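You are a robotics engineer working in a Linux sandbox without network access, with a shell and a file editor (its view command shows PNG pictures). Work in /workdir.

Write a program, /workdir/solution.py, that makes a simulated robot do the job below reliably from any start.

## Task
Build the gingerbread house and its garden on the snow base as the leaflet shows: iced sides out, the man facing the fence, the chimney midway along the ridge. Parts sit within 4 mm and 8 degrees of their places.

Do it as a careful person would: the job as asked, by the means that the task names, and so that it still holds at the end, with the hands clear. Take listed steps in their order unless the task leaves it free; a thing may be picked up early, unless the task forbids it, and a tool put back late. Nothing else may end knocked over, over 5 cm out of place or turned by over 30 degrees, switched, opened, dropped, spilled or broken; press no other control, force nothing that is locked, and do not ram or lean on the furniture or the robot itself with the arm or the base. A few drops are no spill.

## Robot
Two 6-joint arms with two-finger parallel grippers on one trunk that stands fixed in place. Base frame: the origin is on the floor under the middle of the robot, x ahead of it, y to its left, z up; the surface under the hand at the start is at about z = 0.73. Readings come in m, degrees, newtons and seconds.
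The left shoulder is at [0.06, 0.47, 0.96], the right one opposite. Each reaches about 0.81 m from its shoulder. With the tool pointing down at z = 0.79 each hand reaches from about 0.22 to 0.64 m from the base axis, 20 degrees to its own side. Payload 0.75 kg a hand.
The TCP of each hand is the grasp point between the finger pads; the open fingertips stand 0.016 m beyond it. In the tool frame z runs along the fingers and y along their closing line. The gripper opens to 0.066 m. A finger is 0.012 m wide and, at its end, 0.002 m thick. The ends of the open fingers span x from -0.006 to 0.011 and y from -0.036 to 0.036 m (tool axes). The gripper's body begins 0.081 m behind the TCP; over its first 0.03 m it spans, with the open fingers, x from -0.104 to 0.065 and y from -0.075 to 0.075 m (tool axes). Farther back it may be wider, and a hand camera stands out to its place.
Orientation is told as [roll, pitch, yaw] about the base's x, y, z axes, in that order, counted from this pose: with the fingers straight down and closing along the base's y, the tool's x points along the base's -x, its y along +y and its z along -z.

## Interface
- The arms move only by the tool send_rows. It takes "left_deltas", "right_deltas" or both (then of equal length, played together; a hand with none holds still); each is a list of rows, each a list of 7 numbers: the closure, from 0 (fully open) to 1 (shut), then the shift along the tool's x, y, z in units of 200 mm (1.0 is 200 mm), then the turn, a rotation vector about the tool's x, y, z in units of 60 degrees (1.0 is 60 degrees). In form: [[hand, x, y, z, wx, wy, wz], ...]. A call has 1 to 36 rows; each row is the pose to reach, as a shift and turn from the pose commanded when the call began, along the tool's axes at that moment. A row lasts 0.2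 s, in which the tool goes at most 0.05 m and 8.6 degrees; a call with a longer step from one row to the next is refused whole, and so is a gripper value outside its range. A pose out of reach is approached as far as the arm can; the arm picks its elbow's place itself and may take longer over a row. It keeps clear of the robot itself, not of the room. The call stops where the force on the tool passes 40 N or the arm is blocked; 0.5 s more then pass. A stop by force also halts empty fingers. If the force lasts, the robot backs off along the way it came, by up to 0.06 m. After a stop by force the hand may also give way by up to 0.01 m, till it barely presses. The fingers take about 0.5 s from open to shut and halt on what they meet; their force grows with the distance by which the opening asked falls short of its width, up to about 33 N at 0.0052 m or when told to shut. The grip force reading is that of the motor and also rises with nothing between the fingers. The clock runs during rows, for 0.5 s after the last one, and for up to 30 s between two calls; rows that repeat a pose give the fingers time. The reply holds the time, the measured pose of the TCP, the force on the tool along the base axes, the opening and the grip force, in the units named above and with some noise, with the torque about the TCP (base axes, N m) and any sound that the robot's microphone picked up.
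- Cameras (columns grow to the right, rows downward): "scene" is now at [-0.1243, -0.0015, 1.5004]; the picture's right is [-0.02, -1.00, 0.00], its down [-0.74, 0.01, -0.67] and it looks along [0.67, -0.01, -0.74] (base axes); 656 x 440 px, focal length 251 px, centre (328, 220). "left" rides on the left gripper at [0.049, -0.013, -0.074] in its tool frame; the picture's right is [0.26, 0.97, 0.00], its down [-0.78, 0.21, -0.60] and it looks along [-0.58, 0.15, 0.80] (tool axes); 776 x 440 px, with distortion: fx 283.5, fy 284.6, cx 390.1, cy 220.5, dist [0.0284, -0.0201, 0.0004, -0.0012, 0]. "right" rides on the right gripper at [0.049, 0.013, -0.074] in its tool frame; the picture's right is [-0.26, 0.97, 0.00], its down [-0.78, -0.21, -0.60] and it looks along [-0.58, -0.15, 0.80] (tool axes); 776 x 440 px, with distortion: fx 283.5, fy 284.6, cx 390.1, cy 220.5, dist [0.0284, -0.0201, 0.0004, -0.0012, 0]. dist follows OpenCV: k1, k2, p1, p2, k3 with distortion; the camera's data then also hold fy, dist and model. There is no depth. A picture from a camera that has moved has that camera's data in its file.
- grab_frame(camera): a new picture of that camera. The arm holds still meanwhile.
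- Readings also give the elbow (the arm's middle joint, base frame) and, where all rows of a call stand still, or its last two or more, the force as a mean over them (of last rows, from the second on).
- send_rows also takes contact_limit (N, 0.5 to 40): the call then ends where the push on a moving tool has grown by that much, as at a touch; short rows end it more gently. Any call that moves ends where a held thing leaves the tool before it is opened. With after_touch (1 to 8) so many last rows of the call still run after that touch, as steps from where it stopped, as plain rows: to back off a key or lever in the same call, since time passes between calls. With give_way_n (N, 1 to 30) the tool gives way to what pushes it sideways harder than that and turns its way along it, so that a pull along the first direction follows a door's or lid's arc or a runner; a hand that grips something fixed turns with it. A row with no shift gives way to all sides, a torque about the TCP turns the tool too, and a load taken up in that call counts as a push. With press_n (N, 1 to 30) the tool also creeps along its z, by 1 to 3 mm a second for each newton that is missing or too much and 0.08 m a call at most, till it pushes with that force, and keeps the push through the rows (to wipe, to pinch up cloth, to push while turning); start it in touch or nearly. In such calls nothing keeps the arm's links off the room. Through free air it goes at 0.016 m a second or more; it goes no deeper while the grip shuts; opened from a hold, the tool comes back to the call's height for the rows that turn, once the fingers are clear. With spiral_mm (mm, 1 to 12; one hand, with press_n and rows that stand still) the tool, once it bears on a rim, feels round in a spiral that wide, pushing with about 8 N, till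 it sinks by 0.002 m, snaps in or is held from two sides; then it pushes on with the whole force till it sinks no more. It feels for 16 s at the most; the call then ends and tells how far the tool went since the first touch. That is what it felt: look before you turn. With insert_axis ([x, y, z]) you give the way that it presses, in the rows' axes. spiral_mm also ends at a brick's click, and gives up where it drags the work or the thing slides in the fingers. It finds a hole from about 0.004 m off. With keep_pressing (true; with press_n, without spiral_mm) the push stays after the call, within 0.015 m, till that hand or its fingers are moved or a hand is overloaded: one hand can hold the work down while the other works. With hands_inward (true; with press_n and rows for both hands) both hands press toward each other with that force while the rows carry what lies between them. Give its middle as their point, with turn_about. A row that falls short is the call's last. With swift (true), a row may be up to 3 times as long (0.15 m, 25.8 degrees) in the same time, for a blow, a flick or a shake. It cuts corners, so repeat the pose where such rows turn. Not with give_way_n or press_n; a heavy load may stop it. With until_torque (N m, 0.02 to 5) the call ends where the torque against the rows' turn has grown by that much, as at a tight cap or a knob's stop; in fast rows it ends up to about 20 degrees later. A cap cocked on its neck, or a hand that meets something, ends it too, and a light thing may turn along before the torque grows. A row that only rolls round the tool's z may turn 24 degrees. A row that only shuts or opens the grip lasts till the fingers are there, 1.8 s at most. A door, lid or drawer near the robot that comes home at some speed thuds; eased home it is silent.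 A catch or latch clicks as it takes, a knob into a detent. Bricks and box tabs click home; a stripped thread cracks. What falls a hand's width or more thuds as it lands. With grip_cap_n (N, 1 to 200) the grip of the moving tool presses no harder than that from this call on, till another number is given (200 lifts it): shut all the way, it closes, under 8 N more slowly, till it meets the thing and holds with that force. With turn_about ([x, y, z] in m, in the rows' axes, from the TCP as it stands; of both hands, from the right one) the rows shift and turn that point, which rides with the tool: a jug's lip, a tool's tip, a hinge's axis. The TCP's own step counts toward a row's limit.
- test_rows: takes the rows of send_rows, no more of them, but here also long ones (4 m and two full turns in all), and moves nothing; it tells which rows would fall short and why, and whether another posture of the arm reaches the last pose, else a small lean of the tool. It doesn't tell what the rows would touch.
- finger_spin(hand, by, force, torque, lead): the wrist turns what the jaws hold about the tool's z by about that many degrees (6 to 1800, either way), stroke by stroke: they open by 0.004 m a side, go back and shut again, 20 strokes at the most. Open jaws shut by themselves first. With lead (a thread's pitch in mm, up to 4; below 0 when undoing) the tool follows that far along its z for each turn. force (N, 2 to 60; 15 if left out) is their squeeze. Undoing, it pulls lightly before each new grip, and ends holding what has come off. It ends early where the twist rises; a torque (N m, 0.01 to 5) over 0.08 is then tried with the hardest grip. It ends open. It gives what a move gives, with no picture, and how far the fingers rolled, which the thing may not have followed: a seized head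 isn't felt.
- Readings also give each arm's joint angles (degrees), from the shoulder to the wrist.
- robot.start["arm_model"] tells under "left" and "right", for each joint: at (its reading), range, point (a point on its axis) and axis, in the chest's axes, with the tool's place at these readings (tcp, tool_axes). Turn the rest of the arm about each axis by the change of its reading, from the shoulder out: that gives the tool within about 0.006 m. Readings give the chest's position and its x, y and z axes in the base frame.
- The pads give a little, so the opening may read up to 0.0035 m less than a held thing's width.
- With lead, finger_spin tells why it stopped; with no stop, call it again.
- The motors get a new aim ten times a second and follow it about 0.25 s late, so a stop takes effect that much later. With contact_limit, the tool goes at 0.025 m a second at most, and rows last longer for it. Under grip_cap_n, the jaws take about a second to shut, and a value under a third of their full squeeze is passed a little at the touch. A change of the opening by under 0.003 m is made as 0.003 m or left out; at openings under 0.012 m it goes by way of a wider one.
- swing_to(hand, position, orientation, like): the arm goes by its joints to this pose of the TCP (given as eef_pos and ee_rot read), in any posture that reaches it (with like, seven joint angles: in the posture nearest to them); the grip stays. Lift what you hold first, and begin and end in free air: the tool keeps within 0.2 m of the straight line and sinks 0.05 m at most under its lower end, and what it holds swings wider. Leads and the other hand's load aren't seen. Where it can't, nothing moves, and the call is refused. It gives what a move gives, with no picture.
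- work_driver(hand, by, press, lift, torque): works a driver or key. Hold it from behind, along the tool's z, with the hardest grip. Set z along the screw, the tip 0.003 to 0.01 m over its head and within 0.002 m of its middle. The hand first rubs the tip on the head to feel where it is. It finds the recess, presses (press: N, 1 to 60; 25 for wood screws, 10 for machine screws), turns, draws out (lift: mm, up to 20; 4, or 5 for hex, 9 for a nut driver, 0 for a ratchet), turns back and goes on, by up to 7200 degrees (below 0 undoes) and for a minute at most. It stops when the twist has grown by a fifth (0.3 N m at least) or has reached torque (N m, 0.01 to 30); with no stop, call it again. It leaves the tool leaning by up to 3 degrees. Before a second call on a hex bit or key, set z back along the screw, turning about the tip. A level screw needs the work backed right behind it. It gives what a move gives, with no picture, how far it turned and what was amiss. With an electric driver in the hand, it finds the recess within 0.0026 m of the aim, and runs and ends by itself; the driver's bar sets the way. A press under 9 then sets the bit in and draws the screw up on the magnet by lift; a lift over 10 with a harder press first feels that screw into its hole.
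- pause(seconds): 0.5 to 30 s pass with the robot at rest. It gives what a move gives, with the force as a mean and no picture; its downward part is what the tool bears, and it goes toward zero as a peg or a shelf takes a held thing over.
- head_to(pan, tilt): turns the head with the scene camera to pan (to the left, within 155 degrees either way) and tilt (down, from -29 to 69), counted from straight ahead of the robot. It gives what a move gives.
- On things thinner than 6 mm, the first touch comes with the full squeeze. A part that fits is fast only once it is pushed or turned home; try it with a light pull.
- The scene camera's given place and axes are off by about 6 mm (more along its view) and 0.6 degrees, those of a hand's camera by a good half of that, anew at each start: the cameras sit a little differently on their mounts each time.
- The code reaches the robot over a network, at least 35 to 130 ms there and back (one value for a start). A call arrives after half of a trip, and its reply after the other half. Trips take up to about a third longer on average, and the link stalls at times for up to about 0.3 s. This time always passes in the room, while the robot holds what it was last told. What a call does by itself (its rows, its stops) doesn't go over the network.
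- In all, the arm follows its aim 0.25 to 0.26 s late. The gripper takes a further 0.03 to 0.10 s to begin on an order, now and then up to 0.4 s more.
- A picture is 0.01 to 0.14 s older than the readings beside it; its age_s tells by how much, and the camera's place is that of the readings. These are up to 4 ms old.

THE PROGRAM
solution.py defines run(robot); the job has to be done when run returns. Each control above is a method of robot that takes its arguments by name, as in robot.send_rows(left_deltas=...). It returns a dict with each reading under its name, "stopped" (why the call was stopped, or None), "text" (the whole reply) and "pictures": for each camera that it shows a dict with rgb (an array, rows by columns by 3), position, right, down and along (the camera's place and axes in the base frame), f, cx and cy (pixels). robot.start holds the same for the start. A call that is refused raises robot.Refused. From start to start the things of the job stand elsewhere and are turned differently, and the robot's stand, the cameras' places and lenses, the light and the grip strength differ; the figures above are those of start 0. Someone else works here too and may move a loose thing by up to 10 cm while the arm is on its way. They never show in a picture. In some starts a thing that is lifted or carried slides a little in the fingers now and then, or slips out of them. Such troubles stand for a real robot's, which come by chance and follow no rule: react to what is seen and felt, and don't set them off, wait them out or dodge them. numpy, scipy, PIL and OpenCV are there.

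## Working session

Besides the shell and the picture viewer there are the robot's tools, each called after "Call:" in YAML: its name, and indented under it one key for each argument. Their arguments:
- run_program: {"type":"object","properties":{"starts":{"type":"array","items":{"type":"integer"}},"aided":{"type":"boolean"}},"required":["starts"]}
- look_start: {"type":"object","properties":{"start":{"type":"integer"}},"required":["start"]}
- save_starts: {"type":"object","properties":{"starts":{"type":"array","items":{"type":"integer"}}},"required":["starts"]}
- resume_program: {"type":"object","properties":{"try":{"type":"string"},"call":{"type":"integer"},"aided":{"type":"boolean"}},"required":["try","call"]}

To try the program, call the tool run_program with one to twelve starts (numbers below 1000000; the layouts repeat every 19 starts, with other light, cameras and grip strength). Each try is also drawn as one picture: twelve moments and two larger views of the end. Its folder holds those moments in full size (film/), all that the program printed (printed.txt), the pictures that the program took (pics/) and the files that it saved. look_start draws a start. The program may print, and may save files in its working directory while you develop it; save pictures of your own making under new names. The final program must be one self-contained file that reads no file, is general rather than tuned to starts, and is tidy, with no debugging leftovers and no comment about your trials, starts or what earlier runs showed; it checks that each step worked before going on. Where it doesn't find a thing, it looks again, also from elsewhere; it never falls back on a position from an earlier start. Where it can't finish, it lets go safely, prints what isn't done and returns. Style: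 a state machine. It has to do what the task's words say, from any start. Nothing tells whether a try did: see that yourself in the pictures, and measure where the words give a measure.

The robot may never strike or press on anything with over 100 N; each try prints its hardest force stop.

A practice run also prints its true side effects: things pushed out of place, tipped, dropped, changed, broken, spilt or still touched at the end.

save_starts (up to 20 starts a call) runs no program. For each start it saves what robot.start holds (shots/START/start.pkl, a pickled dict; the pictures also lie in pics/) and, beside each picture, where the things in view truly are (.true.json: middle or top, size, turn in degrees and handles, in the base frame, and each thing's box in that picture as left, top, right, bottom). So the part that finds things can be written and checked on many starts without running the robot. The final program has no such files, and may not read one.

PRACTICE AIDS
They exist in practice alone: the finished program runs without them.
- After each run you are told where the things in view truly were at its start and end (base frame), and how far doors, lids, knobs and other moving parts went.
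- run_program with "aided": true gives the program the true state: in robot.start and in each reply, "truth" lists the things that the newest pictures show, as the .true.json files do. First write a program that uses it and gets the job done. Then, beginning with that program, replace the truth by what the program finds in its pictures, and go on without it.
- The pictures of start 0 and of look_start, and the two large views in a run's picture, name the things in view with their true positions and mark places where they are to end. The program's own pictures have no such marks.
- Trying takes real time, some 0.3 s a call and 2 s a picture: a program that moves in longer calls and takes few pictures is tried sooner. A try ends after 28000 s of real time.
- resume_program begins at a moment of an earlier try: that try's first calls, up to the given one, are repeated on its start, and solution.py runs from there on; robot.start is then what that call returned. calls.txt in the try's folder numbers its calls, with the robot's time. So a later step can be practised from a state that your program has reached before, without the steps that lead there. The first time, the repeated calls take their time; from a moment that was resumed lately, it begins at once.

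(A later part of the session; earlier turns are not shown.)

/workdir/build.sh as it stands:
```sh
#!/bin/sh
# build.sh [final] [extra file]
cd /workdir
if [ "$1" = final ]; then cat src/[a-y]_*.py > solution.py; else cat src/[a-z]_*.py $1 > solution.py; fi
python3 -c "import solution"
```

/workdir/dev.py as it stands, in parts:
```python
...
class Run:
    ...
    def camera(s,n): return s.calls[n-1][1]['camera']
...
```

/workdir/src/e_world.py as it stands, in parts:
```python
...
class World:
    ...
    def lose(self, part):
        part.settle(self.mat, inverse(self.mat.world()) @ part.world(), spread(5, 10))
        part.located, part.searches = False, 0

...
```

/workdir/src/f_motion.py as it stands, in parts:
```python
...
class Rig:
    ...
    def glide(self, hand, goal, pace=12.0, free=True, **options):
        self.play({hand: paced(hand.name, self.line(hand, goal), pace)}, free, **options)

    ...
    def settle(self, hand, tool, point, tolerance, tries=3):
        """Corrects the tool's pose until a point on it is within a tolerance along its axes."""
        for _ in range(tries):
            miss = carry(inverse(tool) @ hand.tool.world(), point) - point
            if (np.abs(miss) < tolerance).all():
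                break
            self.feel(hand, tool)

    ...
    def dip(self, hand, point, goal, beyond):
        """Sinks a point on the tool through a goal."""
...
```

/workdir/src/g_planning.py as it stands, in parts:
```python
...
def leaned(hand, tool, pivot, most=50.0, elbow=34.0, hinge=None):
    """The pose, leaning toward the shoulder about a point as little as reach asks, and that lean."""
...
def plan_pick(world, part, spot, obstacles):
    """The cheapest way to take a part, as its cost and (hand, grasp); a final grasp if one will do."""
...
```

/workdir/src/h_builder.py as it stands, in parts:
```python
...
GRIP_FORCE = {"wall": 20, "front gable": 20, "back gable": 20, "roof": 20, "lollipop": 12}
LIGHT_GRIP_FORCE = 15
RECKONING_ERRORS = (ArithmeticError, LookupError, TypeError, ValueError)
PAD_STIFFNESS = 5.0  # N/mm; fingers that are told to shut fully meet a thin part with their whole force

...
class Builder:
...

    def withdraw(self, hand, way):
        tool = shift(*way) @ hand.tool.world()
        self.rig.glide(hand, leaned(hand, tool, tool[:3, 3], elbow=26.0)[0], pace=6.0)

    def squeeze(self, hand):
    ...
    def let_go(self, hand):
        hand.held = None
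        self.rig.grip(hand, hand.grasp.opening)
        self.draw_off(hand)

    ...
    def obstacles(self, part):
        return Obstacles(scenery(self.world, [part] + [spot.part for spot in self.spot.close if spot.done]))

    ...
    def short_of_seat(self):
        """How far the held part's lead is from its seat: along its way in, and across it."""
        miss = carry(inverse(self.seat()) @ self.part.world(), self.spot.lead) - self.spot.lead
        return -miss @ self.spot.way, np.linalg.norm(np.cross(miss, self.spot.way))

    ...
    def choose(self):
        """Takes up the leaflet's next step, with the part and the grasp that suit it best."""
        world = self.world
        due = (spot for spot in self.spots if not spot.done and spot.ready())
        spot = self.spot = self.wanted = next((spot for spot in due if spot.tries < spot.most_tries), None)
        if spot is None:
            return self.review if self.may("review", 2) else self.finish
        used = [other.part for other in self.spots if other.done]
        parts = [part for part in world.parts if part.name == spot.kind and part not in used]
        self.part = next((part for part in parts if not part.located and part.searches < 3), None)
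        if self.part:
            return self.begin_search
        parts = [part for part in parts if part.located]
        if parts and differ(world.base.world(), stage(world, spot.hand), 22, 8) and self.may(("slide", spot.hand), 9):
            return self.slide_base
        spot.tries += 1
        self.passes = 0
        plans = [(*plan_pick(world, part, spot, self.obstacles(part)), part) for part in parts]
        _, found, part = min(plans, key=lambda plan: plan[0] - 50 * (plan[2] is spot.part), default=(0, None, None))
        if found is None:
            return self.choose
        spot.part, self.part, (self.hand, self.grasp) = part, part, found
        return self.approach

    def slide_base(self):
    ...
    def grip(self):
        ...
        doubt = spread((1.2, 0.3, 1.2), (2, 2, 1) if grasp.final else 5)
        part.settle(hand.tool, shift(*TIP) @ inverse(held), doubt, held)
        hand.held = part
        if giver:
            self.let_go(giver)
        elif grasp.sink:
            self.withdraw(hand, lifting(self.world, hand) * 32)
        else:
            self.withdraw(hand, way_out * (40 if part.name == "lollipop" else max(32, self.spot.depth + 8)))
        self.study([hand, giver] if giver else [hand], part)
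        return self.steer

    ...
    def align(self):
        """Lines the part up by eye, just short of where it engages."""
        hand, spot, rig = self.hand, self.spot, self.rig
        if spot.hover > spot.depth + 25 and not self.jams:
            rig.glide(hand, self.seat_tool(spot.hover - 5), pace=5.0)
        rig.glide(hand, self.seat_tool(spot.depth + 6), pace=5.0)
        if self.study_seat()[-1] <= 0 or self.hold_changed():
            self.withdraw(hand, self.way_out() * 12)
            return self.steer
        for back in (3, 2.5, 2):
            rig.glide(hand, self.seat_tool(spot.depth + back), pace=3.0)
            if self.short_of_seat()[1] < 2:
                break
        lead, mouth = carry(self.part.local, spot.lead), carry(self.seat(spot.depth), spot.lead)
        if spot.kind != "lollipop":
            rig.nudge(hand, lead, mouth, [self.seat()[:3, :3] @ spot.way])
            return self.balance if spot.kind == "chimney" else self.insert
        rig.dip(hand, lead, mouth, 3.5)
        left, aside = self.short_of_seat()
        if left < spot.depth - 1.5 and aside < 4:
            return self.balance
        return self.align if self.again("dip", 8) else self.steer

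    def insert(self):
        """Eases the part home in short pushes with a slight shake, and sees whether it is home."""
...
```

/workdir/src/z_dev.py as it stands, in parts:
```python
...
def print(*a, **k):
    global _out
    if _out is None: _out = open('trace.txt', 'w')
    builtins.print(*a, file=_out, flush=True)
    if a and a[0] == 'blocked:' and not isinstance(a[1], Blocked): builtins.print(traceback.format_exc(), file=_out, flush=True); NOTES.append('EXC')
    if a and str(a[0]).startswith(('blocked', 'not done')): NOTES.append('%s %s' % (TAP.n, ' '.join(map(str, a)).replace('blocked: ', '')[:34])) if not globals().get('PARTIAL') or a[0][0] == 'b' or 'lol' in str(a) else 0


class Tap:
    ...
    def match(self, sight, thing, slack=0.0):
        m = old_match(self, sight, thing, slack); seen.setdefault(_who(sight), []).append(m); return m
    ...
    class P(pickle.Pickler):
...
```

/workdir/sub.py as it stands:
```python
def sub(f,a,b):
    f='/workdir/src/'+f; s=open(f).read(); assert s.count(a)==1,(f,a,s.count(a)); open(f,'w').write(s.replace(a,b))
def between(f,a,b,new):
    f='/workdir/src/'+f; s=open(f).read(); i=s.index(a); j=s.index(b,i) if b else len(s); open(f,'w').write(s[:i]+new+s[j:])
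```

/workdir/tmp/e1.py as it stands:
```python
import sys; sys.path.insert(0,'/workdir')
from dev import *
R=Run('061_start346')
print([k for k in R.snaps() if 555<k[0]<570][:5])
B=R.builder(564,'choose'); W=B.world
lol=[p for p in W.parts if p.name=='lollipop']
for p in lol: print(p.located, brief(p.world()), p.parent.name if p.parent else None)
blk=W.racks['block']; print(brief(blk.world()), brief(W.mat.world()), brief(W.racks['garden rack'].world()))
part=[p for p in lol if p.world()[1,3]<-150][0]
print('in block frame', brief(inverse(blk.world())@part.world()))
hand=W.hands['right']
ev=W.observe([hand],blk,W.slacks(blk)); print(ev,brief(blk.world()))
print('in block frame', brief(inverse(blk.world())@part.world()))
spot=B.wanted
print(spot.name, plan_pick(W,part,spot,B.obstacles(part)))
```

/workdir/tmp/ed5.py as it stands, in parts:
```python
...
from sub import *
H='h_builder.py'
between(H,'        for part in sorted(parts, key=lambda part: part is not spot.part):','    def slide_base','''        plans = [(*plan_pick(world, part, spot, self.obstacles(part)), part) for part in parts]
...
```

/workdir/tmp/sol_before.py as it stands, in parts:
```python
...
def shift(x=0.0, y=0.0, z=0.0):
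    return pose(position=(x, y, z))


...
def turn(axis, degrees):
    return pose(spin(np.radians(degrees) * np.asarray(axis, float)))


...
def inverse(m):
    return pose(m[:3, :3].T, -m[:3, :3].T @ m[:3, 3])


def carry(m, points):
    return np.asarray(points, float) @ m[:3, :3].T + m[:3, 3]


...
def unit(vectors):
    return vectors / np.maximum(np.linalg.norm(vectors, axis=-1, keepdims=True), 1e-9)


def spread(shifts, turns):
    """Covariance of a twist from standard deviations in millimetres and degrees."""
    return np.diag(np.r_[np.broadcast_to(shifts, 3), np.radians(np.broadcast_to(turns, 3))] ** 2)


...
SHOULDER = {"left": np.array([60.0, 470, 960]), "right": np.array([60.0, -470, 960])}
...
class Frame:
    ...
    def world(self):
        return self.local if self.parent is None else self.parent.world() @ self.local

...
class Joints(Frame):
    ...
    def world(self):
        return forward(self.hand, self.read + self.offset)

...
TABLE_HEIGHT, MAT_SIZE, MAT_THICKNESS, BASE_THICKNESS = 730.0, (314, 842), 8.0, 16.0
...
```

```bash
cd /workdir; for s in 346 2 213 6 120 102; do echo == $s; grep BIND runs/062_start$s/trace.txt; done; grep -n -B12 -A12 "fell short" runs/062_start346/trace.txt | cut -c1-150 | head -60
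```

```text
== 346
BIND start [ 687.  -327.2  789.3] [ 1.3  0.3 57. ] [-5.  -1.1  0.3]
BIND 0 0 from [0. 0. 0.] to [ 0.7 -0.5 20.7] F [ 1.5 -0.2 -3.1]
BIND 3 0 from [ 3.8 -0.4 14.2] to [ 2.9 -0.6 20.2] F [ 0.4  0.2 -3.2]
BIND 6 0 from [ 5.6 -0.9 17.1] to [ 4.4 -0.7 17.6] F [-7.4 -1.8 -0.8]
BIND 9 0 from [ 6.5 -0.5 16.2] to [ 5.8  0.  16.1] F [-10.1  -1.3  -0.7]
BIND 0 4 from [ 6.9  0.3 15.2] to [ 1.3  2.  22.3] F [ 7.8  0.3 -3.1]
BIND 0 -4 from [1.1 1.2 3.8] to [ 0.3  0.4 19.8] F [ 5.8  1.2 -3. ]
BIND 3 4 from [ 1.  -0.   3.5] to [ 2.2  0.3 17.6] F [-0.1 -0.1 -2.7]
BIND 3 -4 from [ 2.5 -0.4  4.5] to [ 2.7 -1.4 20. ] F [ 0.1  0.4 -3. ]
BIND 0 0 from [ 4.8 -1.3 12.5] to [ 1.5 -0.6 21.5] F [ 5.4  0.8 -2. ]
BIND -3 0 from [ 2.  -0.4  3.8] to [-0.8 -0.  22.5] F [ 8.   0.6 -2.7]
BIND 4 0 from [0.5 0.4 2.4] to [ 3.2 -0.2 18.1] F [ 0.1  0.2 -3. ]
BIND -6 0 from [ 5.5 -1.3 13.3] to [-3.9  0.  22.6] F [ 6.4  1.9 -3.3]
BIND 4 0 from [ 0.2 -0.5  2.8] to [ 3.7 -1.5 19.5] F [-0.6 -0.1 -2.1]
BIND -9 0 from [ 6.2 -2.2 15.5] to [-5.6  1.  22.8] F [ 8.4  1.6 -3.8]
BIND 4 0 from [1. 0. 1.] to [ 3.  -0.8 18.6] F [-0.6 -0.3 -3.1]
== 2
BIND start [ 632.3 -249.6  789.1] [ 4.1  1.3 56.8] [-4.6 -2.9  0. ]
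BIND 0 0 from [0. 0. 0.] to [-0.7  0.  19.7] F [ 0.7  0.4 -2.5]
BIND 3 0 from [ 0.5 -0.   0.4] to [ 1.7  0.4 18.1] F [-0.1 -0.3 -3.1]
BIND 6 0 from [ 4.3 -0.8 10.6] to [ 4.5 -0.3 19. ] F [ 0.3 -0.6 -2.9]
BIND 9 0 from [ 7.3 -0.4 15.1] to [ 6.5  0.2 15.2] F [-9.   0.2 -0.6]
BIND 0 4 from [ 6.5 -0.1 14.9] to [ 1.4  2.  21. ] F [ 7.6  0.3 -2.9]
BIND 0 -4 from [3.3 0.  6.5] to [ 0.1  0.1 18.9] F [ 4.9  1.2 -3.9]
BIND 3 4 from [ 1.2 -0.5  2.6] to [ 1.6  0.5 19.7] F [ 0.3 -0.6 -2.8]
BIND 3 -4 from [ 2.1 -1.   3.2] to [ 2.3 -1.  18.3] F [ 0.1  0.2 -2.6]
BIND 0 0 from [ 1.7 -1.4  2.9] to [-0.9 -0.2 19.3] F [ 4.6 -0.4 -2.4]
BIND -3 0 from [ 0.1 -0.3  3.2] to [-1.5 -0.2 21.2] F [ 5.6  0.4 -2.6]
BIND 4 0 from [ 0.2 -0.2  2.2] to [ 2.6 -0.7 18.2] F [-0.6  0.  -3. ]
BIND -6 0 from [ 3.5 -1.2  7.7] to [-3.9  1.5 22.5] F [ 8.1 -0.9 -2.6]
BIND 4 0 from [-0.1  0.   1.2] to [ 2.6 -1.2 17.1] F [-1.   0.4 -2.3]
BIND -9 0 from [ 3.9 -1.4  7.3] to [-5.8  0.5 21.9] F [ 7.8  1.1 -1.6]
BIND 4 0 from [-0.1  0.  -0. ] to [ 2.3 -0.4 15.4] F [-0.7  0.7 -3.6]
== 213
BIND start [ 682.3 -324.7  789.5] [ 5.2  1.4 56.7] [3.8 1.2 0.2]
BIND 0 0 from [0. 0. 0.] to [-0.1 -0.3 20.9] F [ 1.6  1.3 -2.9]
BIND 3 0 from [ 4.2  0.1 11. ] to [ 2.3  0.9 22.3] F [ 0.5  0.7 -2.4]
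BIND 6 0 from [ 4.2  0.1 10.4] to [ 4.6  0.5 17.6] F [-0.3  0.1 -2.6]
BIND 9 0 from [ 5.7  0.3 11.9] to [ 7.8 -0.3 20.6] F [-6.7 -1.2  0.5]
BIND 0 4 from [ 9.4  0.2 17.5] to [ 0.9  0.3 22.6] F [ 6.3  0.9 -2.7]
BIND 0 -4 from [0.8 0.4 3.2] to [ 0.8 -1.5 21.8] F [ 3.3  0.9 -3.1]
BIND 3 4 from [ 1.6 -0.6  4.4] to [ 2.1 -0.1 19.1] F [-1.1 -1.5 -4. ]
BIND 3 -4 from [ 1.5 -0.   6.4] to [ 1.6 -0.8 20.6] F [ 0.3  0.3 -3.3]
BIND 0 0 from [ 1.7 -0.6  3.5] to [-0.2  0.4 21.2] F [ 1.  -0.3 -3.3]
BIND -3 0 from [1.8 0.1 4.7] to [-5.  -0.8  7.7] F [ 14.9   0.6 -10.5]
BIND 4 0 from [-1.7 -1.   2.1] to [ 1.7 -0.9 18.7] F [-0.4 -0.  -3. ]
BIND -6 0 from [ 6.1  1.1 16.2] to [-4.1  1.  23.6] F [ 7.1  1.1 -0.9]
BIND 4 0 from [0.9 0.2 4.8] to [ 2.8 -0.  19.8] F [-0.7 -0.3 -3.3]
BIND -9 0 from [ 5.3  0.2 14.3] to [-7.6  0.  24.3] F [ 7.7  0.4 -2.5]
BIND 4 0 from [-0.2  0.1  2.8] to [ 3.1  0.2 20.4] F [ 0.5 -0.2 -3.3]
== 6
BIND start [ 631.9 -308.2  789.8] [ 0.5 -0.9 57. ] [-2.4 -0.8  0.3]
BIND 0 0 from [0. 0. 0.] to [-1.1  0.2 18.6] F [ 0.5 -0.2 -2.9]
BIND 3 0 from [-1.1  0.1  0.6] to [ 1.1 -0.3 18.1] F [ 0.5  0.2 -2.5]
BIND 6 0 from [ 5.3 -2.1 15.3] to [ 4.7 -1.5 17.2] F [-4.7 -0.2 -0.4]
BIND 9 0 from [ 7.1 -2.6 13.6] to [ 7.6 -1.5 18.7] F [-6.8 -1.8  0.5]
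BIND 0 4 from [10.  -3.6 15.7] to [ 2.   2.  22.1] F [ 7.1  0.4 -1.8]
BIND 0 -4 from [2.8 0.2 5.9] to [-1.6  0.  16.5] F [ 2.6  0.9 -3.3]
BIND 3 4 from [ 0.2 -1.1  0.3] to [ 1.5 -0.8 17.3] F [-0.1 -0.5 -3.9]
BIND 3 -4 from [ 2.  -1.6  3. ] to [ 2.4 -1.9 19.8] F [ 0.8  0.2 -3. ]
BIND 0 0 from [ 1.6 -0.9  2.5] to [-0.8 -0.  19.5] F [ 1.2  0.4 -3. ]
BIND -3 0 from [ 0.3 -0.4  2.6] to [-2.1 -0.9 20.9] F [ 6.1  0.  -2.6]
BIND 4 0 from [-0.  -1.6  1. ] to [ 1.6 -1.4 16.8] F [-1.3  0.2 -3.2]
BIND -6 0 from [ 5.  -2.6 12.6] to [-4.5  1.4 21.3] F [ 6.8  0.6 -2.6]
BIND 4 0 from [-0.8 -0.2  1.1] to [ 2.2 -1.  16.8] F [-0.8 -0.7 -3. ]
BIND -9 0 from [ 5.3 -2.4 12. ] to [-7.7  2.2 22. ] F [ 6.9  1.2 -3. ]
BIND 4 0 from [-0.8 -0.5  0.4] to [ 2.4 -1.3 18.9] F [ 0.1 -0.1 -3.9]
== 120
BIND start [ 629.1 -307.1  791.2] [ 1.2 -0.2 57. ] [5.8 0.  0.3]
BIND 0 0 from [0. 0. 0.] to [-0.1  0.8 19.9] F [ 0.6  0.  -3.1]
BIND 3 0 from [1.  1.8 3.2] to [ 2.2  1.9 19.6] F [ 0.2  0.1 -3.1]
BIND 6 0 from [ 4.   2.6 10.6] to [ 4.4  2.3 19.6] F [ 2.5  0.8 -2.7]
BIND 9 0 from [3.7 2.7 9.2] to [ 5.6  2.9 18.6] F [-9.4  3.   0. ]
BIND 0 4 from [ 5.5  3.7 10.5] to [ 0.5  3.2 20.8] F [ 4.9 -2.  -2.9]
BIND 0 -4 from [-0.   2.8  1.6] to [ 0.1  1.  21.6] F [ 4.4  0.5 -2. ]
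BIND 3 4 from [1.1 1.7 3.5] to [ 1.7  2.8 19.7] F [ 0.7 -1.6 -2.7]
BIND 3 -4 from [1.5 2.4 4.4] to [ 1.8  1.1 20.5] F [-0.2  1.4 -3.7]
BIND 0 0 from [2.1 1.1 4. ] to [ 0.1  0.6 20.7] F [ 6.4 -0.5 -2.5]
BIND -3 0 from [0.6 1.4 2.4] to [-1.4  1.4 23.2] F [ 7.6 -1.5 -2.6]
BIND 4 0 from [-0.3  0.8  1.6] to [ 2.6  1.3 18.1] F [ 0.4 -0.1 -3.3]
BIND -6 0 from [1.8 1.4 4. ] to [-4.   0.2 22.9] F [ 8.3 -0.9 -3.5]
BIND 4 0 from [-0.2  1.1  1.1] to [ 1.9  1.1 18.8] F [-0.6  0.6 -2.8]
BIND -9 0 from [0.7 1.4 3.6] to [-7.1 -0.4 22.8] F [ 8.7 -1.7 -3. ]
BIND 4 0 from [0.2 1.6 2. ] to [ 2.7  2.5 19.6] F [-1.9  0.3 -3.2]
== 102
BIND start [ 534.2 -309.   789.1] [ 1.8  1.6 56.9] [-2.5 -0.2  1.7]
BIND 0 0 from [0. 0. 0.] to [ 0.3  0.3 20.6] F [ 0.6 -0.3 -2.8]
BIND 3 0 from [1.4 0.8 4.2] to [ 2.2  1.  19.2] F [-1.  -0.3 -3.7]
BIND 6 0 from [ 4.7  1.3 12.2] to [ 5.   1.4 21.7] F [ 1.   0.3 -2.9]
BIND 9 0 from [ 4.9  1.5 11.5] to [ 6.6  1.8 18.3] F [-1.9  0.7 -3.9]
BIND 0 4 from [ 8.2  2.7 14. ] to [ 2.2  2.  23.5] F [ 5.5 -1.2 -2.8]
BIND 0 -4 from [1.8 1.5 3.3] to [ 0.2 -0.6 21.9] F [ 1.4  0.5 -3. ]
BIND 3 4 from [ 1.8 -0.3  2.3] to [ 3.4  1.3 20.3] F [ 0.2 -1.5 -3.7]
BIND 3 -4 from [2.3 1.2 3.6] to [ 2.3  0.1 19.9] F [ 0.2  0.5 -3.9]
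BIND 0 0 from [2.  0.3 3.4] to [-0.1 -0.6 20.8] F [ 0.4 -0.4 -3.2]
BIND -3 0 from [ 1.2 -0.   2.2] to [-0.7  0.2 22.4] F [ 6.3  0.4 -2.1]
BIND 4 0 from [1.1 0.7 2.6] to [ 3.3  1.3 18.8] F [-0.9  0.2 -3.2]
BIND -6 0 from [2.3 1.3 3.1] to [-3.9 -1.2 22.9] F [ 5.4  0.8 -3. ]
BIND 4 0 from [0.  0.2 0.6] to [ 3.1  1.2 19.6] F [-0.1  0.8 -2.9]
BIND -9 0 from [3.  1.3 3.6] to [-6.5 -1.9 23.1] F [ 5.6 -0.4 -2.8]
BIND 4 0 from [0.6 0.8 1.6] to [ 3.7  1.7 19.2] F [-1.3 -0.6 -2.9]
50-      mat ok | #34r e37 q0.93 s45 z2.0 d0.9/0.2
51-    berths [-33, 0, -4]
52-    identify lollipop near [ 703.2 -211.4  739.9] e60 [ 692.9 -185.7  750. ] [ -0.1 -10.    0.2] 
53-CHOOSE [right lollipop] call 34 t=89 real=102 cpu=20
54-SLIDE_BASE [right lollipop] call 34 t=89 real=102 cpu=20
55-      base ok | #37l e37 q0.81 s143 z2.9 d3.5/0.6
56-      base ok | #39l e43 q0.81 s119 z1.5 d0.8/0.1
57-      nudge #41 0 [-0.3] [-0.3]
58-      base ok | #44r e22 q0.65 s116 z2.0 d3.1/0.6
59-      base ok | #46r e46 q0.88 s117 z0.9 d1.0/0.5
60-      nudge #49 0 [0.5] [0.5]
61-      base ok | #58l e48 q0.88 s131 z1.4 d10.2/11.2 | #59r e42 q0.92 s120 z3.2 d11.0/11.0
62:blocked: the arm fell short
63-BACK_OFF [right lollipop] call 60 t=132 real=182 cpu=26
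64-CHOOSE [right lollipop] call 62 t=137 real=189 cpu=26
65-SLIDE_BASE [right lollipop] call 62 t=137 real=189 cpu=26
66-      base NO | #66l e-39 q0.02 s169 z0.4 d0.6/0.1
67-    base [467.8   3.1 754.2  -0.4  -0.  -73. ] []
68-SURVEY [right lollipop] call 66 t=155 real=207 cpu=31
69-      mat ok | #69s e34 q0.94 s50 z2.7 d22.9/0.7
70-      plate rack ok | #69s e27 q0.90 s29 z1.0 d0.6/0.1
71-      garden rack ok | #69s e30 q0.94 s50 z4.5 d2.5/0.5
72-      block ok | #69s e12 q0.93 s8 z0.4 d0.2/0.0
73-      base ok | #69s e12 q0.71 s90 z5.6 d13.4/14.4
74-TAKE_BEARINGS [right lollipop] call 69 t=161 real=212 cpu=31
```

```bash
cd /workdir && cat >> tmp/e1.py <<'E'
eye=hand.camera.world()[:3,3]; P=part.world().copy()
print('mat top',W.mat.world()[2,3],MAT_THICKNESS, 'ball in mat', carry(inverse(W.mat.world()),P[:3,3]), MAT_SIZE)
for z in (741,743,746.5):
    p=eye+(P[:3,3]-eye)*(z-eye[2])/(P[2,3]-eye[2])
    Q=P.copy(); Q[:3,3]=p
    part.settle(W.mat,inverse(W.mat.world())@Q,spread(1,1))
    c,f=plan_pick(W,part,spot,B.obstacles(part))
    print(z,p,carry(inverse(blk.world()),p),carry(inverse(W.mat.world()),p),c)
E
python3 tmp/e1.py | tail -4
```

```text
mat top 735.3043968529712 8.0 ball in mat [ 141.45 -232.01    3.29] (314, 842)
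741 [ 681.8  -215.44  741.  ] [ 18.27  66.85 -23.33] [ 139.47 -234.6     5.55] 40.65415063842943
743 [ 680.02 -217.69  743.  ] [ 16.62  64.51 -21.33] [ 137.73 -236.88    7.53] 35.839875095210175
746.5 [ 676.92 -221.62  746.5 ] [ 13.73  60.42 -17.83] [ 134.68 -240.88   11.01] 33.267057268604475
```

```bash
cd /workdir && cat > tmp/e.py <<'E'
import sys; sys.path.insert(0,'/workdir')
from sub import sub
sub('h_builder.py','''    def withdraw(self, hand, way):
        tool = shift(*way) @ hand.tool.world()
        self.rig.glide(hand, leaned(hand, tool, tool[:3, 3], elbow=26.0)[0], pace=6.0)
''','''    def withdraw(self, hand, way, free=True):
        tool = shift(*way) @ hand.tool.world()
        self.rig.glide(hand, leaned(hand, tool, tool[:3, 3], elbow=26.0)[0], 6.0, free)

    def unplug(self, hand, way):
        """Lifts a stick out of its hole, erring away from the shoulder lest it bind; tells whether it came out."""
        start = hand.tool.world()
        outward = unit((start[:3, 3] - SHOULDER[hand.name]) * (1, 1, 0))
        for bias in (3, 7, 7):
            self.withdraw(hand, 40 * way + bias * outward, free=False)
            if (hand.tool.world() - start)[:3, 3] @ way > 25:
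                return True
            self.rig.glide(hand, start, pace=4.0, free=False)
        return False
''')
sub('h_builder.py','''        else:
            self.withdraw(hand, way_out * (40 if part.name == "lollipop" else max(32, self.spot.depth + 8)))
''','''        elif part.name != "lollipop" or part.world()[2, 2] < 0.9:
            self.withdraw(hand, way_out * (40 if part.name == "lollipop" else max(32, self.spot.depth + 8)))
        elif not self.unplug(hand, way_out):
            self.world.lose(part)
            self.let_go(hand)
            return self.choose
''')
sub('h_builder.py','''        if found is None:
            return self.choose
        spot.part,''','''        if found is None:
            for part in parts:
                part.located = part.searches >= MOST_SEARCHES
            return self.choose
        spot.part,''')
sub('h_builder.py','part.searches < 3), None)','part.searches < MOST_SEARCHES), None)')
sub('h_builder.py','LIGHT_GRIP_FORCE = 15\n','LIGHT_GRIP_FORCE = 15\nMOST_SEARCHES = 3\n')
E
python3 tmp/e.py && ./build.sh && grep -n "def standing_things" -A6 src/e_world.py; grep -n -i "examine\|scan\|set_down\|RESULT.*lolli\|blocked\|note_drop" runs/061_start339/trace.txt | cut -c1-140 | tail -40
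```

```text
142:    def standing_things(self, but=()):
143-        return [thing for thing in self.things + [self.table, self.backdrop] if thing.located and thing not in but]
144-
145-    def surroundings(self, camera, but=None):
146-        """All that a camera may see besides one thing, in the camera's frame."""
147-        solids = [(thing.world(), thing.pieces) for thing in self.standing_things([but, self.table, self.backdrop])]
148-        solids += [solid for hand in self.hands.values() for solid in hand.body()] + [(np.eye(4), PLATFORM)]
579:SCAN [right lollipop] call 493 t=759 real=1363 cpu=98
584:EXAMINE [right lollipop] call 496 t=765 real=1372 cpu=99
598:SCAN [right lollipop] call 502 t=787 real=1396 cpu=105
603:SCAN [right lollipop] call 504 t=794 real=1403 cpu=106
608:SCAN [right lollipop] call 507 t=804 real=1413 cpu=107
612:SCAN [right lollipop] call 509 t=812 real=1420 cpu=108
616:SCAN [right lollipop] call 511 t=817 real=1426 cpu=109
621:EXAMINE [right lollipop] call 513 t=824 real=1432 cpu=110
671:    RESULT right lollipop False jams 0 [3.1 5.4] [-3.   0.5  0.5] true None
713:    RESULT right lollipop False jams 0 [3.1 6. ] [-0.9  2.9  0.6] true None
755:    RESULT right lollipop False jams 0 [3.6 6.4] [-0.4  3.6  0.5] true None
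831:    RESULT right lollipop True jams 0 [1.  0.5] [ 0.4 -0.7  0.6] true None
890:    RESULT left lollipop False jams 0 [5.2 9.1] [-3.2 -4.   0.6] true None
931:    RESULT left lollipop False jams 0 [3.9 6.7] [1.7 3.5 0.5] true None
1123:SET_DOWN [left lollipop] call 1046 t=1430 real=2662 cpu=186
1127:SCAN [left lollipop] call 1053 t=1449 real=2683 cpu=187
1130:EXAMINE [left lollipop] call 1056 t=1454 real=2688 cpu=188
1216:    RESULT left lollipop False jams 0 [4.  6.9] [-3.9  1.   0.5] true None
1259:    RESULT left lollipop True jams 0 [0.5 1. ] [-0.  -0.3  0.4] true None
```

```bash
cd /workdir && sed -n 931,1126p runs/061_start339/trace.txt | cut -c1-150 | grep -v "nudge\|base ok" | head -150
```

```text
    RESULT left lollipop False jams 0 [3.9 6.7] [1.7 3.5 0.5] true None
CHOOSE [left lollipop] call 830 t=1217 real=2195 cpu=156
    grasp left [ -2.6  -2.6  10.  166.3  68.9   0. ] 0.0 final [394.9 124.3 779. ]
APPROACH [left lollipop] call 830 t=1217 real=2195 cpu=156
      lollipop ok | #832l e22 q0.94 s17 z0.7 d0.2/0.1
      lollipop ok | #834l e24 q0.93 s21 z0.4 d0.1/0.0
GRIP [left lollipop] call 834 t=1221 real=2201 cpu=156
      lollipop ok | #840l e10 q0.68 s22 z2.2 d1.7/2.8
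    held [ 0.2  0.1 -0.6 -1.8 -2.2  0. ] 20.1
STEER [left lollipop] call 840 t=1229 real=2213 cpu=157
BRING [left lollipop] call 840 t=1229 real=2213 cpu=157
POST [left lollipop] call 842 t=1231 real=2216 cpu=157
      lollipop ok | #843l e14 q0.68 s22 z0.6 d0.3/0.2 | #844r e3 q0.61 s9 z1.7 d1.0/0.9
    held [-0.2  0.3 -0.2 -2.3 -3.1  0.1] 20.1
ALIGN [left lollipop] call 844 t=1231 real=2220 cpu=158
      lollipop ok | #846l e14 q0.66 s23 z0.3 d0.1/0.1 | #847r e6 q0.67 s8 z0.4 d0.1/0.1
      seat #848 [ 0.1  0.  12.9 -0.1  0.1 -0.4] [-0.5, 0.0, 0.7]
      seat #856 [ 0.1 -1.3 10.3 -0.   0.  -0.4] [0.1, 0.5, 9.1]
    held [-0.2  0.4 -0.2 -2.2 -3.1  0.1] 20.1
ALIGN [left lollipop] call 856 t=1244 real=2247 cpu=159
      lollipop ok | #858l e14 q0.66 s23 z0.3 d0.1/0.1 | #859r e6 q0.67 s8 z0.3 d0.1/0.1
      seat #860 [ 0.8 -0.4 13.8  0.1 -0.1  0.1] [-2.7, 4.2, -0.1]
      seat #865 [-0.8 -0.4 10.4  0.2  0.   0.2] [0.4, 0.8, 8.6]
    held [-0.1  0.3 -0.1 -2.2 -3.   0.1] 20.1
ALIGN [left lollipop] call 865 t=1252 real=2269 cpu=160
      lollipop ok | #867l e13 q0.66 s23 z0.6 d0.1/0.2 | #868r e5 q0.65 s8 z1.1 d0.3/0.5
      seat #869 [-0.5 -0.2 15.  -0.  -0.1 -0.1] [2.4, -3.7, -0.6]
      seat #878 [-1.8 -1.  10.2 -0.1 -0.1 -0.1] [-1.6, 2.7, 10.2]
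    held [-0.2  0.4  0.1 -2.3 -3.6  0.1] 19.8
ALIGN [left lollipop] call 878 t=1265 real=2297 cpu=160
      lollipop ok | #880l e15 q0.71 s21 z0.4 d0.1/0.1 | #881r e3 q0.53 s8 z0.9 d0.3/0.4
      seat #882 [ 0.3  1.8 13.2  0.3 -0.2  0.1] [-0.1, 0.7, 1.5]
      seat #890 [-2.3 -0.7 10.4 -0.1 -0.1 -0.1] [-0.5, 0.1, 11.4]
    held [-0.3  0.4  0.2 -2.4 -4.   0.1] 19.8
ALIGN [left lollipop] call 890 t=1276 real=2325 cpu=161
      lollipop ok | #892l e13 q0.68 s21 z1.1 d0.2/0.3 | #893r e4 q0.63 s8 z1.6 d0.7/0.4
      seat #894 [-0.7  1.2 14.2  0.   0.1  0. ] [-2.4, 2.4, 1.2]
      seat #899 [-1.6 -0.3 10.1 -0.1 -0.3 -0.3] [-2.9, 2.6, 8.4]
    held [ 0.   0.4  0.2 -2.5 -4.3  0.1] 19.8
ALIGN [left lollipop] call 899 t=1284 real=2346 cpu=162
      lollipop ok | #901l e14 q0.70 s21 z0.7 d0.2/0.2 | #902r e4 q0.69 s9 z2.1 d1.6/2.5
      seat #903 [-1.8  0.2 14.8  0.   0.1 -0.3] [3.4, -3.9, -1.6]
      seat #907 [-1.5  0.  10.6 -0.  -0.3 -0.3] [-0.5, -0.3, 9.6]
    held [-0.6  0.6  0.7 -3.8 -6.5  0.1] 19.8
ALIGN [left lollipop] call 907 t=1292 real=2364 cpu=163
      lollipop ok | #909l e14 q0.68 s22 z0.5 d0.3/0.2 | #910r e8 q0.74 s8 z0.4 d0.1/0.2
      seat #911 [ 0.3 -1.6 14.5  0.   0.2  0.1] [3.1, -3.8, -1.1]
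      seat #918 [-1.5 -0.8 10.4 -0.1 -0.1 -0.1] [-0.2, 0.7, 12.2]
    held [-0.6  0.6  0.6 -3.8 -6.8  0.1] 19.8
ALIGN [left lollipop] call 918 t=1303 real=2388 cpu=164
      lollipop ok | #920l e14 q0.69 s22 z0.8 d0.2/0.2 | #921r e3 q0.59 s8 z1.2 d0.5/0.3
      seat #922 [ 0.1  0.4 14.2  0.2 -0.1  0.3] [-3.0, 1.6, 0.1]
      seat #933 [-1.8 -0.4  9.8 -0.2 -0.1 -0.2] [-1.6, 1.7, 11.0]
    held [-0.3  0.6  0.5 -3.9 -7.   0.2] 19.8
ALIGN [left lollipop] call 933 t=1317 real=2417 cpu=165
      lollipop ok | #935l e10 q0.70 s21 z0.2 d0.7/2.0 | #936r e4 q0.64 s9 z1.6 d1.7/3.4
    held [ -0.9   0.8   0.7  -4.7 -10.3   0.3] 19.8
STEER [left lollipop] call 937 t=1320 real=2423 cpu=166
BRING [left lollipop] call 937 t=1320 real=2423 cpu=166
POST [left lollipop] call 939 t=1322 real=2427 cpu=166
      lollipop ok | #941l e10 q0.59 s23 z0.4 d0.1/0.2 | #942r e8 q0.67 s11 z0.5 d0.0/0.3
    held [ -0.9   0.8   0.7  -4.5 -10.2   0.3] 19.8
ALIGN [left lollipop] call 942 t=1326 real=2434 cpu=167
      lollipop ok | #944l e10 q0.59 s22 z0.6 d0.3/0.3 | #945r e9 q0.77 s10 z0.8 d0.3/0.4
      seat #946 [ 1.3 -0.1 13.8 -0.  -0.1 -0.1] [-1.2, 0.7, 1.6]
      seat #951 [-0.6 -1.3 10.3 -0.3  0.1 -0.1] [-2.1, 1.1, 10.4]
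    held [-1.   1.   1.1 -4.4 -9.9  0.3] 19.8
STEER [left lollipop] call 951 t=1336 real=2453 cpu=168
BRING [left lollipop] call 951 t=1336 real=2453 cpu=168
POST [left lollipop] call 953 t=1337 real=2456 cpu=168
      lollipop ok | #954l e9 q0.57 s21 z0.4 d0.1/0.2 | #955r e10 q0.78 s11 z0.5 d0.1/0.3
    held [-1.1  1.   1.1 -4.4 -9.7  0.4] 19.8
ALIGN [left lollipop] call 955 t=1337 real=2459 cpu=169
      lollipop ok | #957l e7 q0.53 s22 z0.5 d0.2/0.3 | #958r e11 q0.83 s10 z0.7 d0.2/0.4
      seat #959 [ 0.1  1.1 13.2  0.2 -0.1 -0.1] [-2.1, 2.0, 0.8]
      seat #967 [-1.9 -2.2 10.4 -0.1  0.   0.3] [-2.0, 1.8, 10.2]
    held [-1.1  1.1  1.4 -4.3 -9.4  0.4] 19.8
STEER [left lollipop] call 967 t=1350 real=2481 cpu=170
BRING [left lollipop] call 967 t=1350 real=2482 cpu=170
POST [left lollipop] call 969 t=1352 real=2487 cpu=170
      lollipop ok | #971l e9 q0.63 s22 z0.6 d1.2/3.0 | #972r e8 q0.74 s9 z0.4 d1.4/3.0
    held [ -1.6   1.1   1.7  -4.5 -12.5   0.6] 19.8
ALIGN [left lollipop] call 972 t=1359 real=2499 cpu=172
      lollipop ok | #974l e11 q0.60 s24 z0.1 d0.0/0.1 | #975r e4 q0.57 s9 z0.4 d0.2/0.1
      seat #976 [-0.8 -0.1 13.5 -0.4  0.4  0.2] [0.7, -0.6, 1.6]
      seat #979 [-0.9 -0.4 11.  -0.3 -0.1  0.1] [-2.0, 1.8, 10.1]
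    held [ -1.6   1.1   1.8  -4.5 -12.6   0.6] 19.8
STEER [left lollipop] call 979 t=1367 real=2516 cpu=173
BRING [left lollipop] call 979 t=1367 real=2516 cpu=173
POST [left lollipop] call 981 t=1369 real=2522 cpu=173
      lollipop ok | #983l e10 q0.58 s22 z0.8 d0.1/0.1 | #984r e11 q0.80 s11 z0.3 d0.1/0.1
    held [ -1.5   1.2   1.8  -4.5 -12.7   0.6] 19.8
ALIGN [left lollipop] call 984 t=1372 real=2528 cpu=174
      lollipop ok | #986l e11 q0.61 s22 z0.5 d0.1/0.0 | #987r e8 q0.70 s10 z0.2 d0.2/0.1
      seat #988 [ 1.  -0.2 14.4  0.2 -0.2  0.3] [0.3, -1.0, 2.0]
      seat #993 [-0.7 -0.4 10.7  0.2  0.2  0.5] [-0.3, -0.2, 7.7]
    held [ -1.4   1.2   1.8  -4.5 -12.7   0.6] 19.8
STEER [left lollipop] call 993 t=1382 real=2545 cpu=175
BRING [left lollipop] call 993 t=1382 real=2545 cpu=175
POST [left lollipop] call 995 t=1383 real=2548 cpu=175
      lollipop ok | #996l e12 q0.63 s22 z0.7 d0.0/0.4 | #997r e10 q0.77 s11 z1.1 d0.4/0.6
    held [ -1.5   1.3   1.9  -4.5 -13.3   0.6] 19.8
ALIGN [left lollipop] call 997 t=1383 real=2551 cpu=177
      lollipop ok | #999l e10 q0.59 s23 z0.4 d0.1/0.1 | #1000r e8 q0.70 s10 z0.5 d0.1/0.1
      seat #1001 [ 0.3 -0.5 12.7 -0.   0.   0.3] [-0.4, -1.4, 1.9]
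      seat #1004 [-1.1 -2.  10.8 -0.1  0.1  0.2] [-0.3, 0.9, 9.3]
    held [ -1.6   1.4   2.   -4.5 -13.4   0.6] 19.8
STEER [left lollipop] call 1004 t=1392 real=2567 cpu=177
BRING [left lollipop] call 1004 t=1392 real=2567 cpu=177
POST [left lollipop] call 1006 t=1393 real=2570 cpu=178
      lollipop ok | #1007l e8 q0.55 s24 z1.1 d0.2/0.3 | #1008r e7 q0.72 s10 z1.8 d0.6/0.9
    held [ -1.7   1.4   2.4  -4.6 -14.3   0.6] 19.8
ALIGN [left lollipop] call 1008 t=1393 real=2573 cpu=179
      lollipop ok | #1010l e7 q0.51 s24 z0.6 d0.2/0.2 | #1011r e7 q0.67 s10 z0.6 d0.2/0.1
      seat #1012 [ 0.6  0.9 14.1  0.3 -0.1 -0.3] [-0.1, -1.1, 1.6]
      seat #1023 [-2.   0.8  7.1  0.7 -0.3 -0.3] [-0.6, -0.8, 11.8]
    held [ -1.8   1.5   2.5  -4.7 -14.6   0.6] 19.8
BALANCE [left lollipop] call 1023 t=1410 real=2611 cpu=180
      seat #1023 [-2.   0.8  7.1  0.7 -0.3 -0.3] [-0.6, -0.8, 11.8]
      seat #1030 [ 1.3 -0.3 -0.5  0.9 -0.4 -0.1] [1.1, -0.4, 2.9]
      lollipop NO | #1031l e-13 q0.03 s20 z0.1 d0.0/0.0 | #1032r e-3 q0.21 s7 z0.3 d0.1/0.1
STEER [left lollipop] call 1033 t=1419 real=2636 cpu=180
BRING [left lollipop] call 1033 t=1419 real=2636 cpu=180
POST [left lollipop] call 1035 t=1420 real=2638 cpu=181
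      lollipop NO | #1036l e-15 q0.04 s23 z0.2 d0.1/0.1 | #1037r e-1 q0.34 s11 z0.9 d0.4/0.2
      lollipop ok | #1036l e-0 q0.45 s26 z2.2 d7.9/4.4 | #1037r e2 q0.60 s11 z1.5 d3.9/4.8
    held [ -2.4  -0.9   6.2  -7.8 -10.9   1.1] 18.0
STEER [left lollipop] call 1037 t=1420 real=2642 cpu=182
BRING [left lollipop] call 1037 t=1420 real=2642 cpu=183
POST [left lollipop] call 1039 t=1424 real=2646 cpu=183
      lollipop NO | #1041l e-3 q0.39 s25 z1.4 d4.0/5.4 | #1042r e-3 q0.37 s10 z1.9 d3.4/4.4
      lollipop NO | #1041l e-4 q0.38 s24 z1.5 d4.2/3.9 | #1042r e3 q0.62 s9 z0.3 d0.4/1.3
    held [-1.9 -1.3  6.8 -6.  -6.6  1.1] 18.0
STEER [left lollipop] call 1042 t=1427 real=2654 cpu=184
BRING [left lollipop] call 1042 t=1427 real=2654 cpu=184
POST [left lollipop] call 1044 t=1430 real=2658 cpu=185
      lollipop NO | #1045l e-1 q0.45 s22 z1.5 d3.3/6.3 | #1046r e2 q0.58 s10 z0.6 d0.9/3.1
      lollipop NO | #1045l e-7 q0.34 s22 z1.7 d3.6/7.7 | #1046r e2 q0.58 s9 z0.3 d0.2/1.5
    held [-2.3 -0.9  7.2 -3.1 -7.6  0.9] 18.0
STEER [left lollipop] call 1046 t=1430 real=2662 cpu=186
SET_DOWN [left lollipop] call 1046 t=1430 real=2662 cpu=186
BEGIN_SEARCH [left lollipop] call 1050 t=1441 real=2677 cpu=187
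      mat ok | #1053s e42 q0.99 s53 z1.1 d6.5/0.3
```

```bash
cd /workdir && cat > tmp/dips.py <<'E'
import glob,re,collections,sys
H=collections.defaultdict(collections.Counter); long=[]
for f in sorted(glob.glob('runs/0*_start*/trace.txt')):
    name=f.split('/')[1]
    if int(name[:3])<int(sys.argv[1]): continue
    n=0; hand=None
    L=open(f).read().split('\n')
    states=[(i,l.split()[0]) for i,l in enumerate(L) if re.match(r'[A-Z_]+ \[',l)]
    for k,(i,s) in enumerate(states[:-1]):
        body=L[i:states[k+1][0]]
        for l in body:
            m=re.match(r'    grasp (\w+)',l)
            if m: hand=m.group(1)
        if 'lollipop' not in L[i]: continue
        if s=='GRIP': n=0
        if s=='ALIGN' and sum('seat' in l for l in body)>=2:
            n+=1
            if states[k+1][1]=='BALANCE':
                H[hand,L[i].split('[')[1][:5]][n]+=1
                if n>4: long.append((name,L[i][:45],n,hand))
                n=0
for h in H: print(h,sorted(H[h].items()))
for l in long: print(l)
E
python3 tmp/dips.py 44
```

```text
('left', 'left ') [(1, 77), (2, 13), (3, 1), (8, 1), (14, 1)]
('right', 'right') [(1, 142), (2, 14), (3, 1), (4, 1)]
('right', 'left ') [(1, 40)]
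('045_start112', 'ALIGN [left lollipop] call 741 t=1068 real=21', 8, 'left')
('061_start339', 'ALIGN [left lollipop] call 1008 t=1393 real=2', 14, 'left')
```

```bash
cd /workdir && cat > tmp/e.py <<'E'
import sys; sys.path.insert(0,'/workdir')
from sub import sub
sub('h_builder.py','''        rig.dip(hand, lead, mouth, 3.5)
        left, aside = self.short_of_seat()
        if left < spot.depth - 1.5 and aside < 4:
            return self.balance
        return self.align''','''        groping = 1.2 * (self.misses[spot] > 1) * turn(Z, 137 * self.misses[spot])[:3, 0]
        rig.dip(hand, lead, mouth + groping, 3.5)
        left, aside = self.short_of_seat()
        if left < spot.depth - 1.5 and aside < 4:
            self.misses[spot] = 0
            return self.balance
        self.misses[spot] += 1
        return self.align''')
E
python3 tmp/e.py && ./build.sh && timeout 550 python3 exp/dry.py 0 -117 1 2>&1 | tail -5
```

```text
NOTES 479 hand lolli
OFF [] calls 582 t 771.1999999999998 real 31 cpu 35
```

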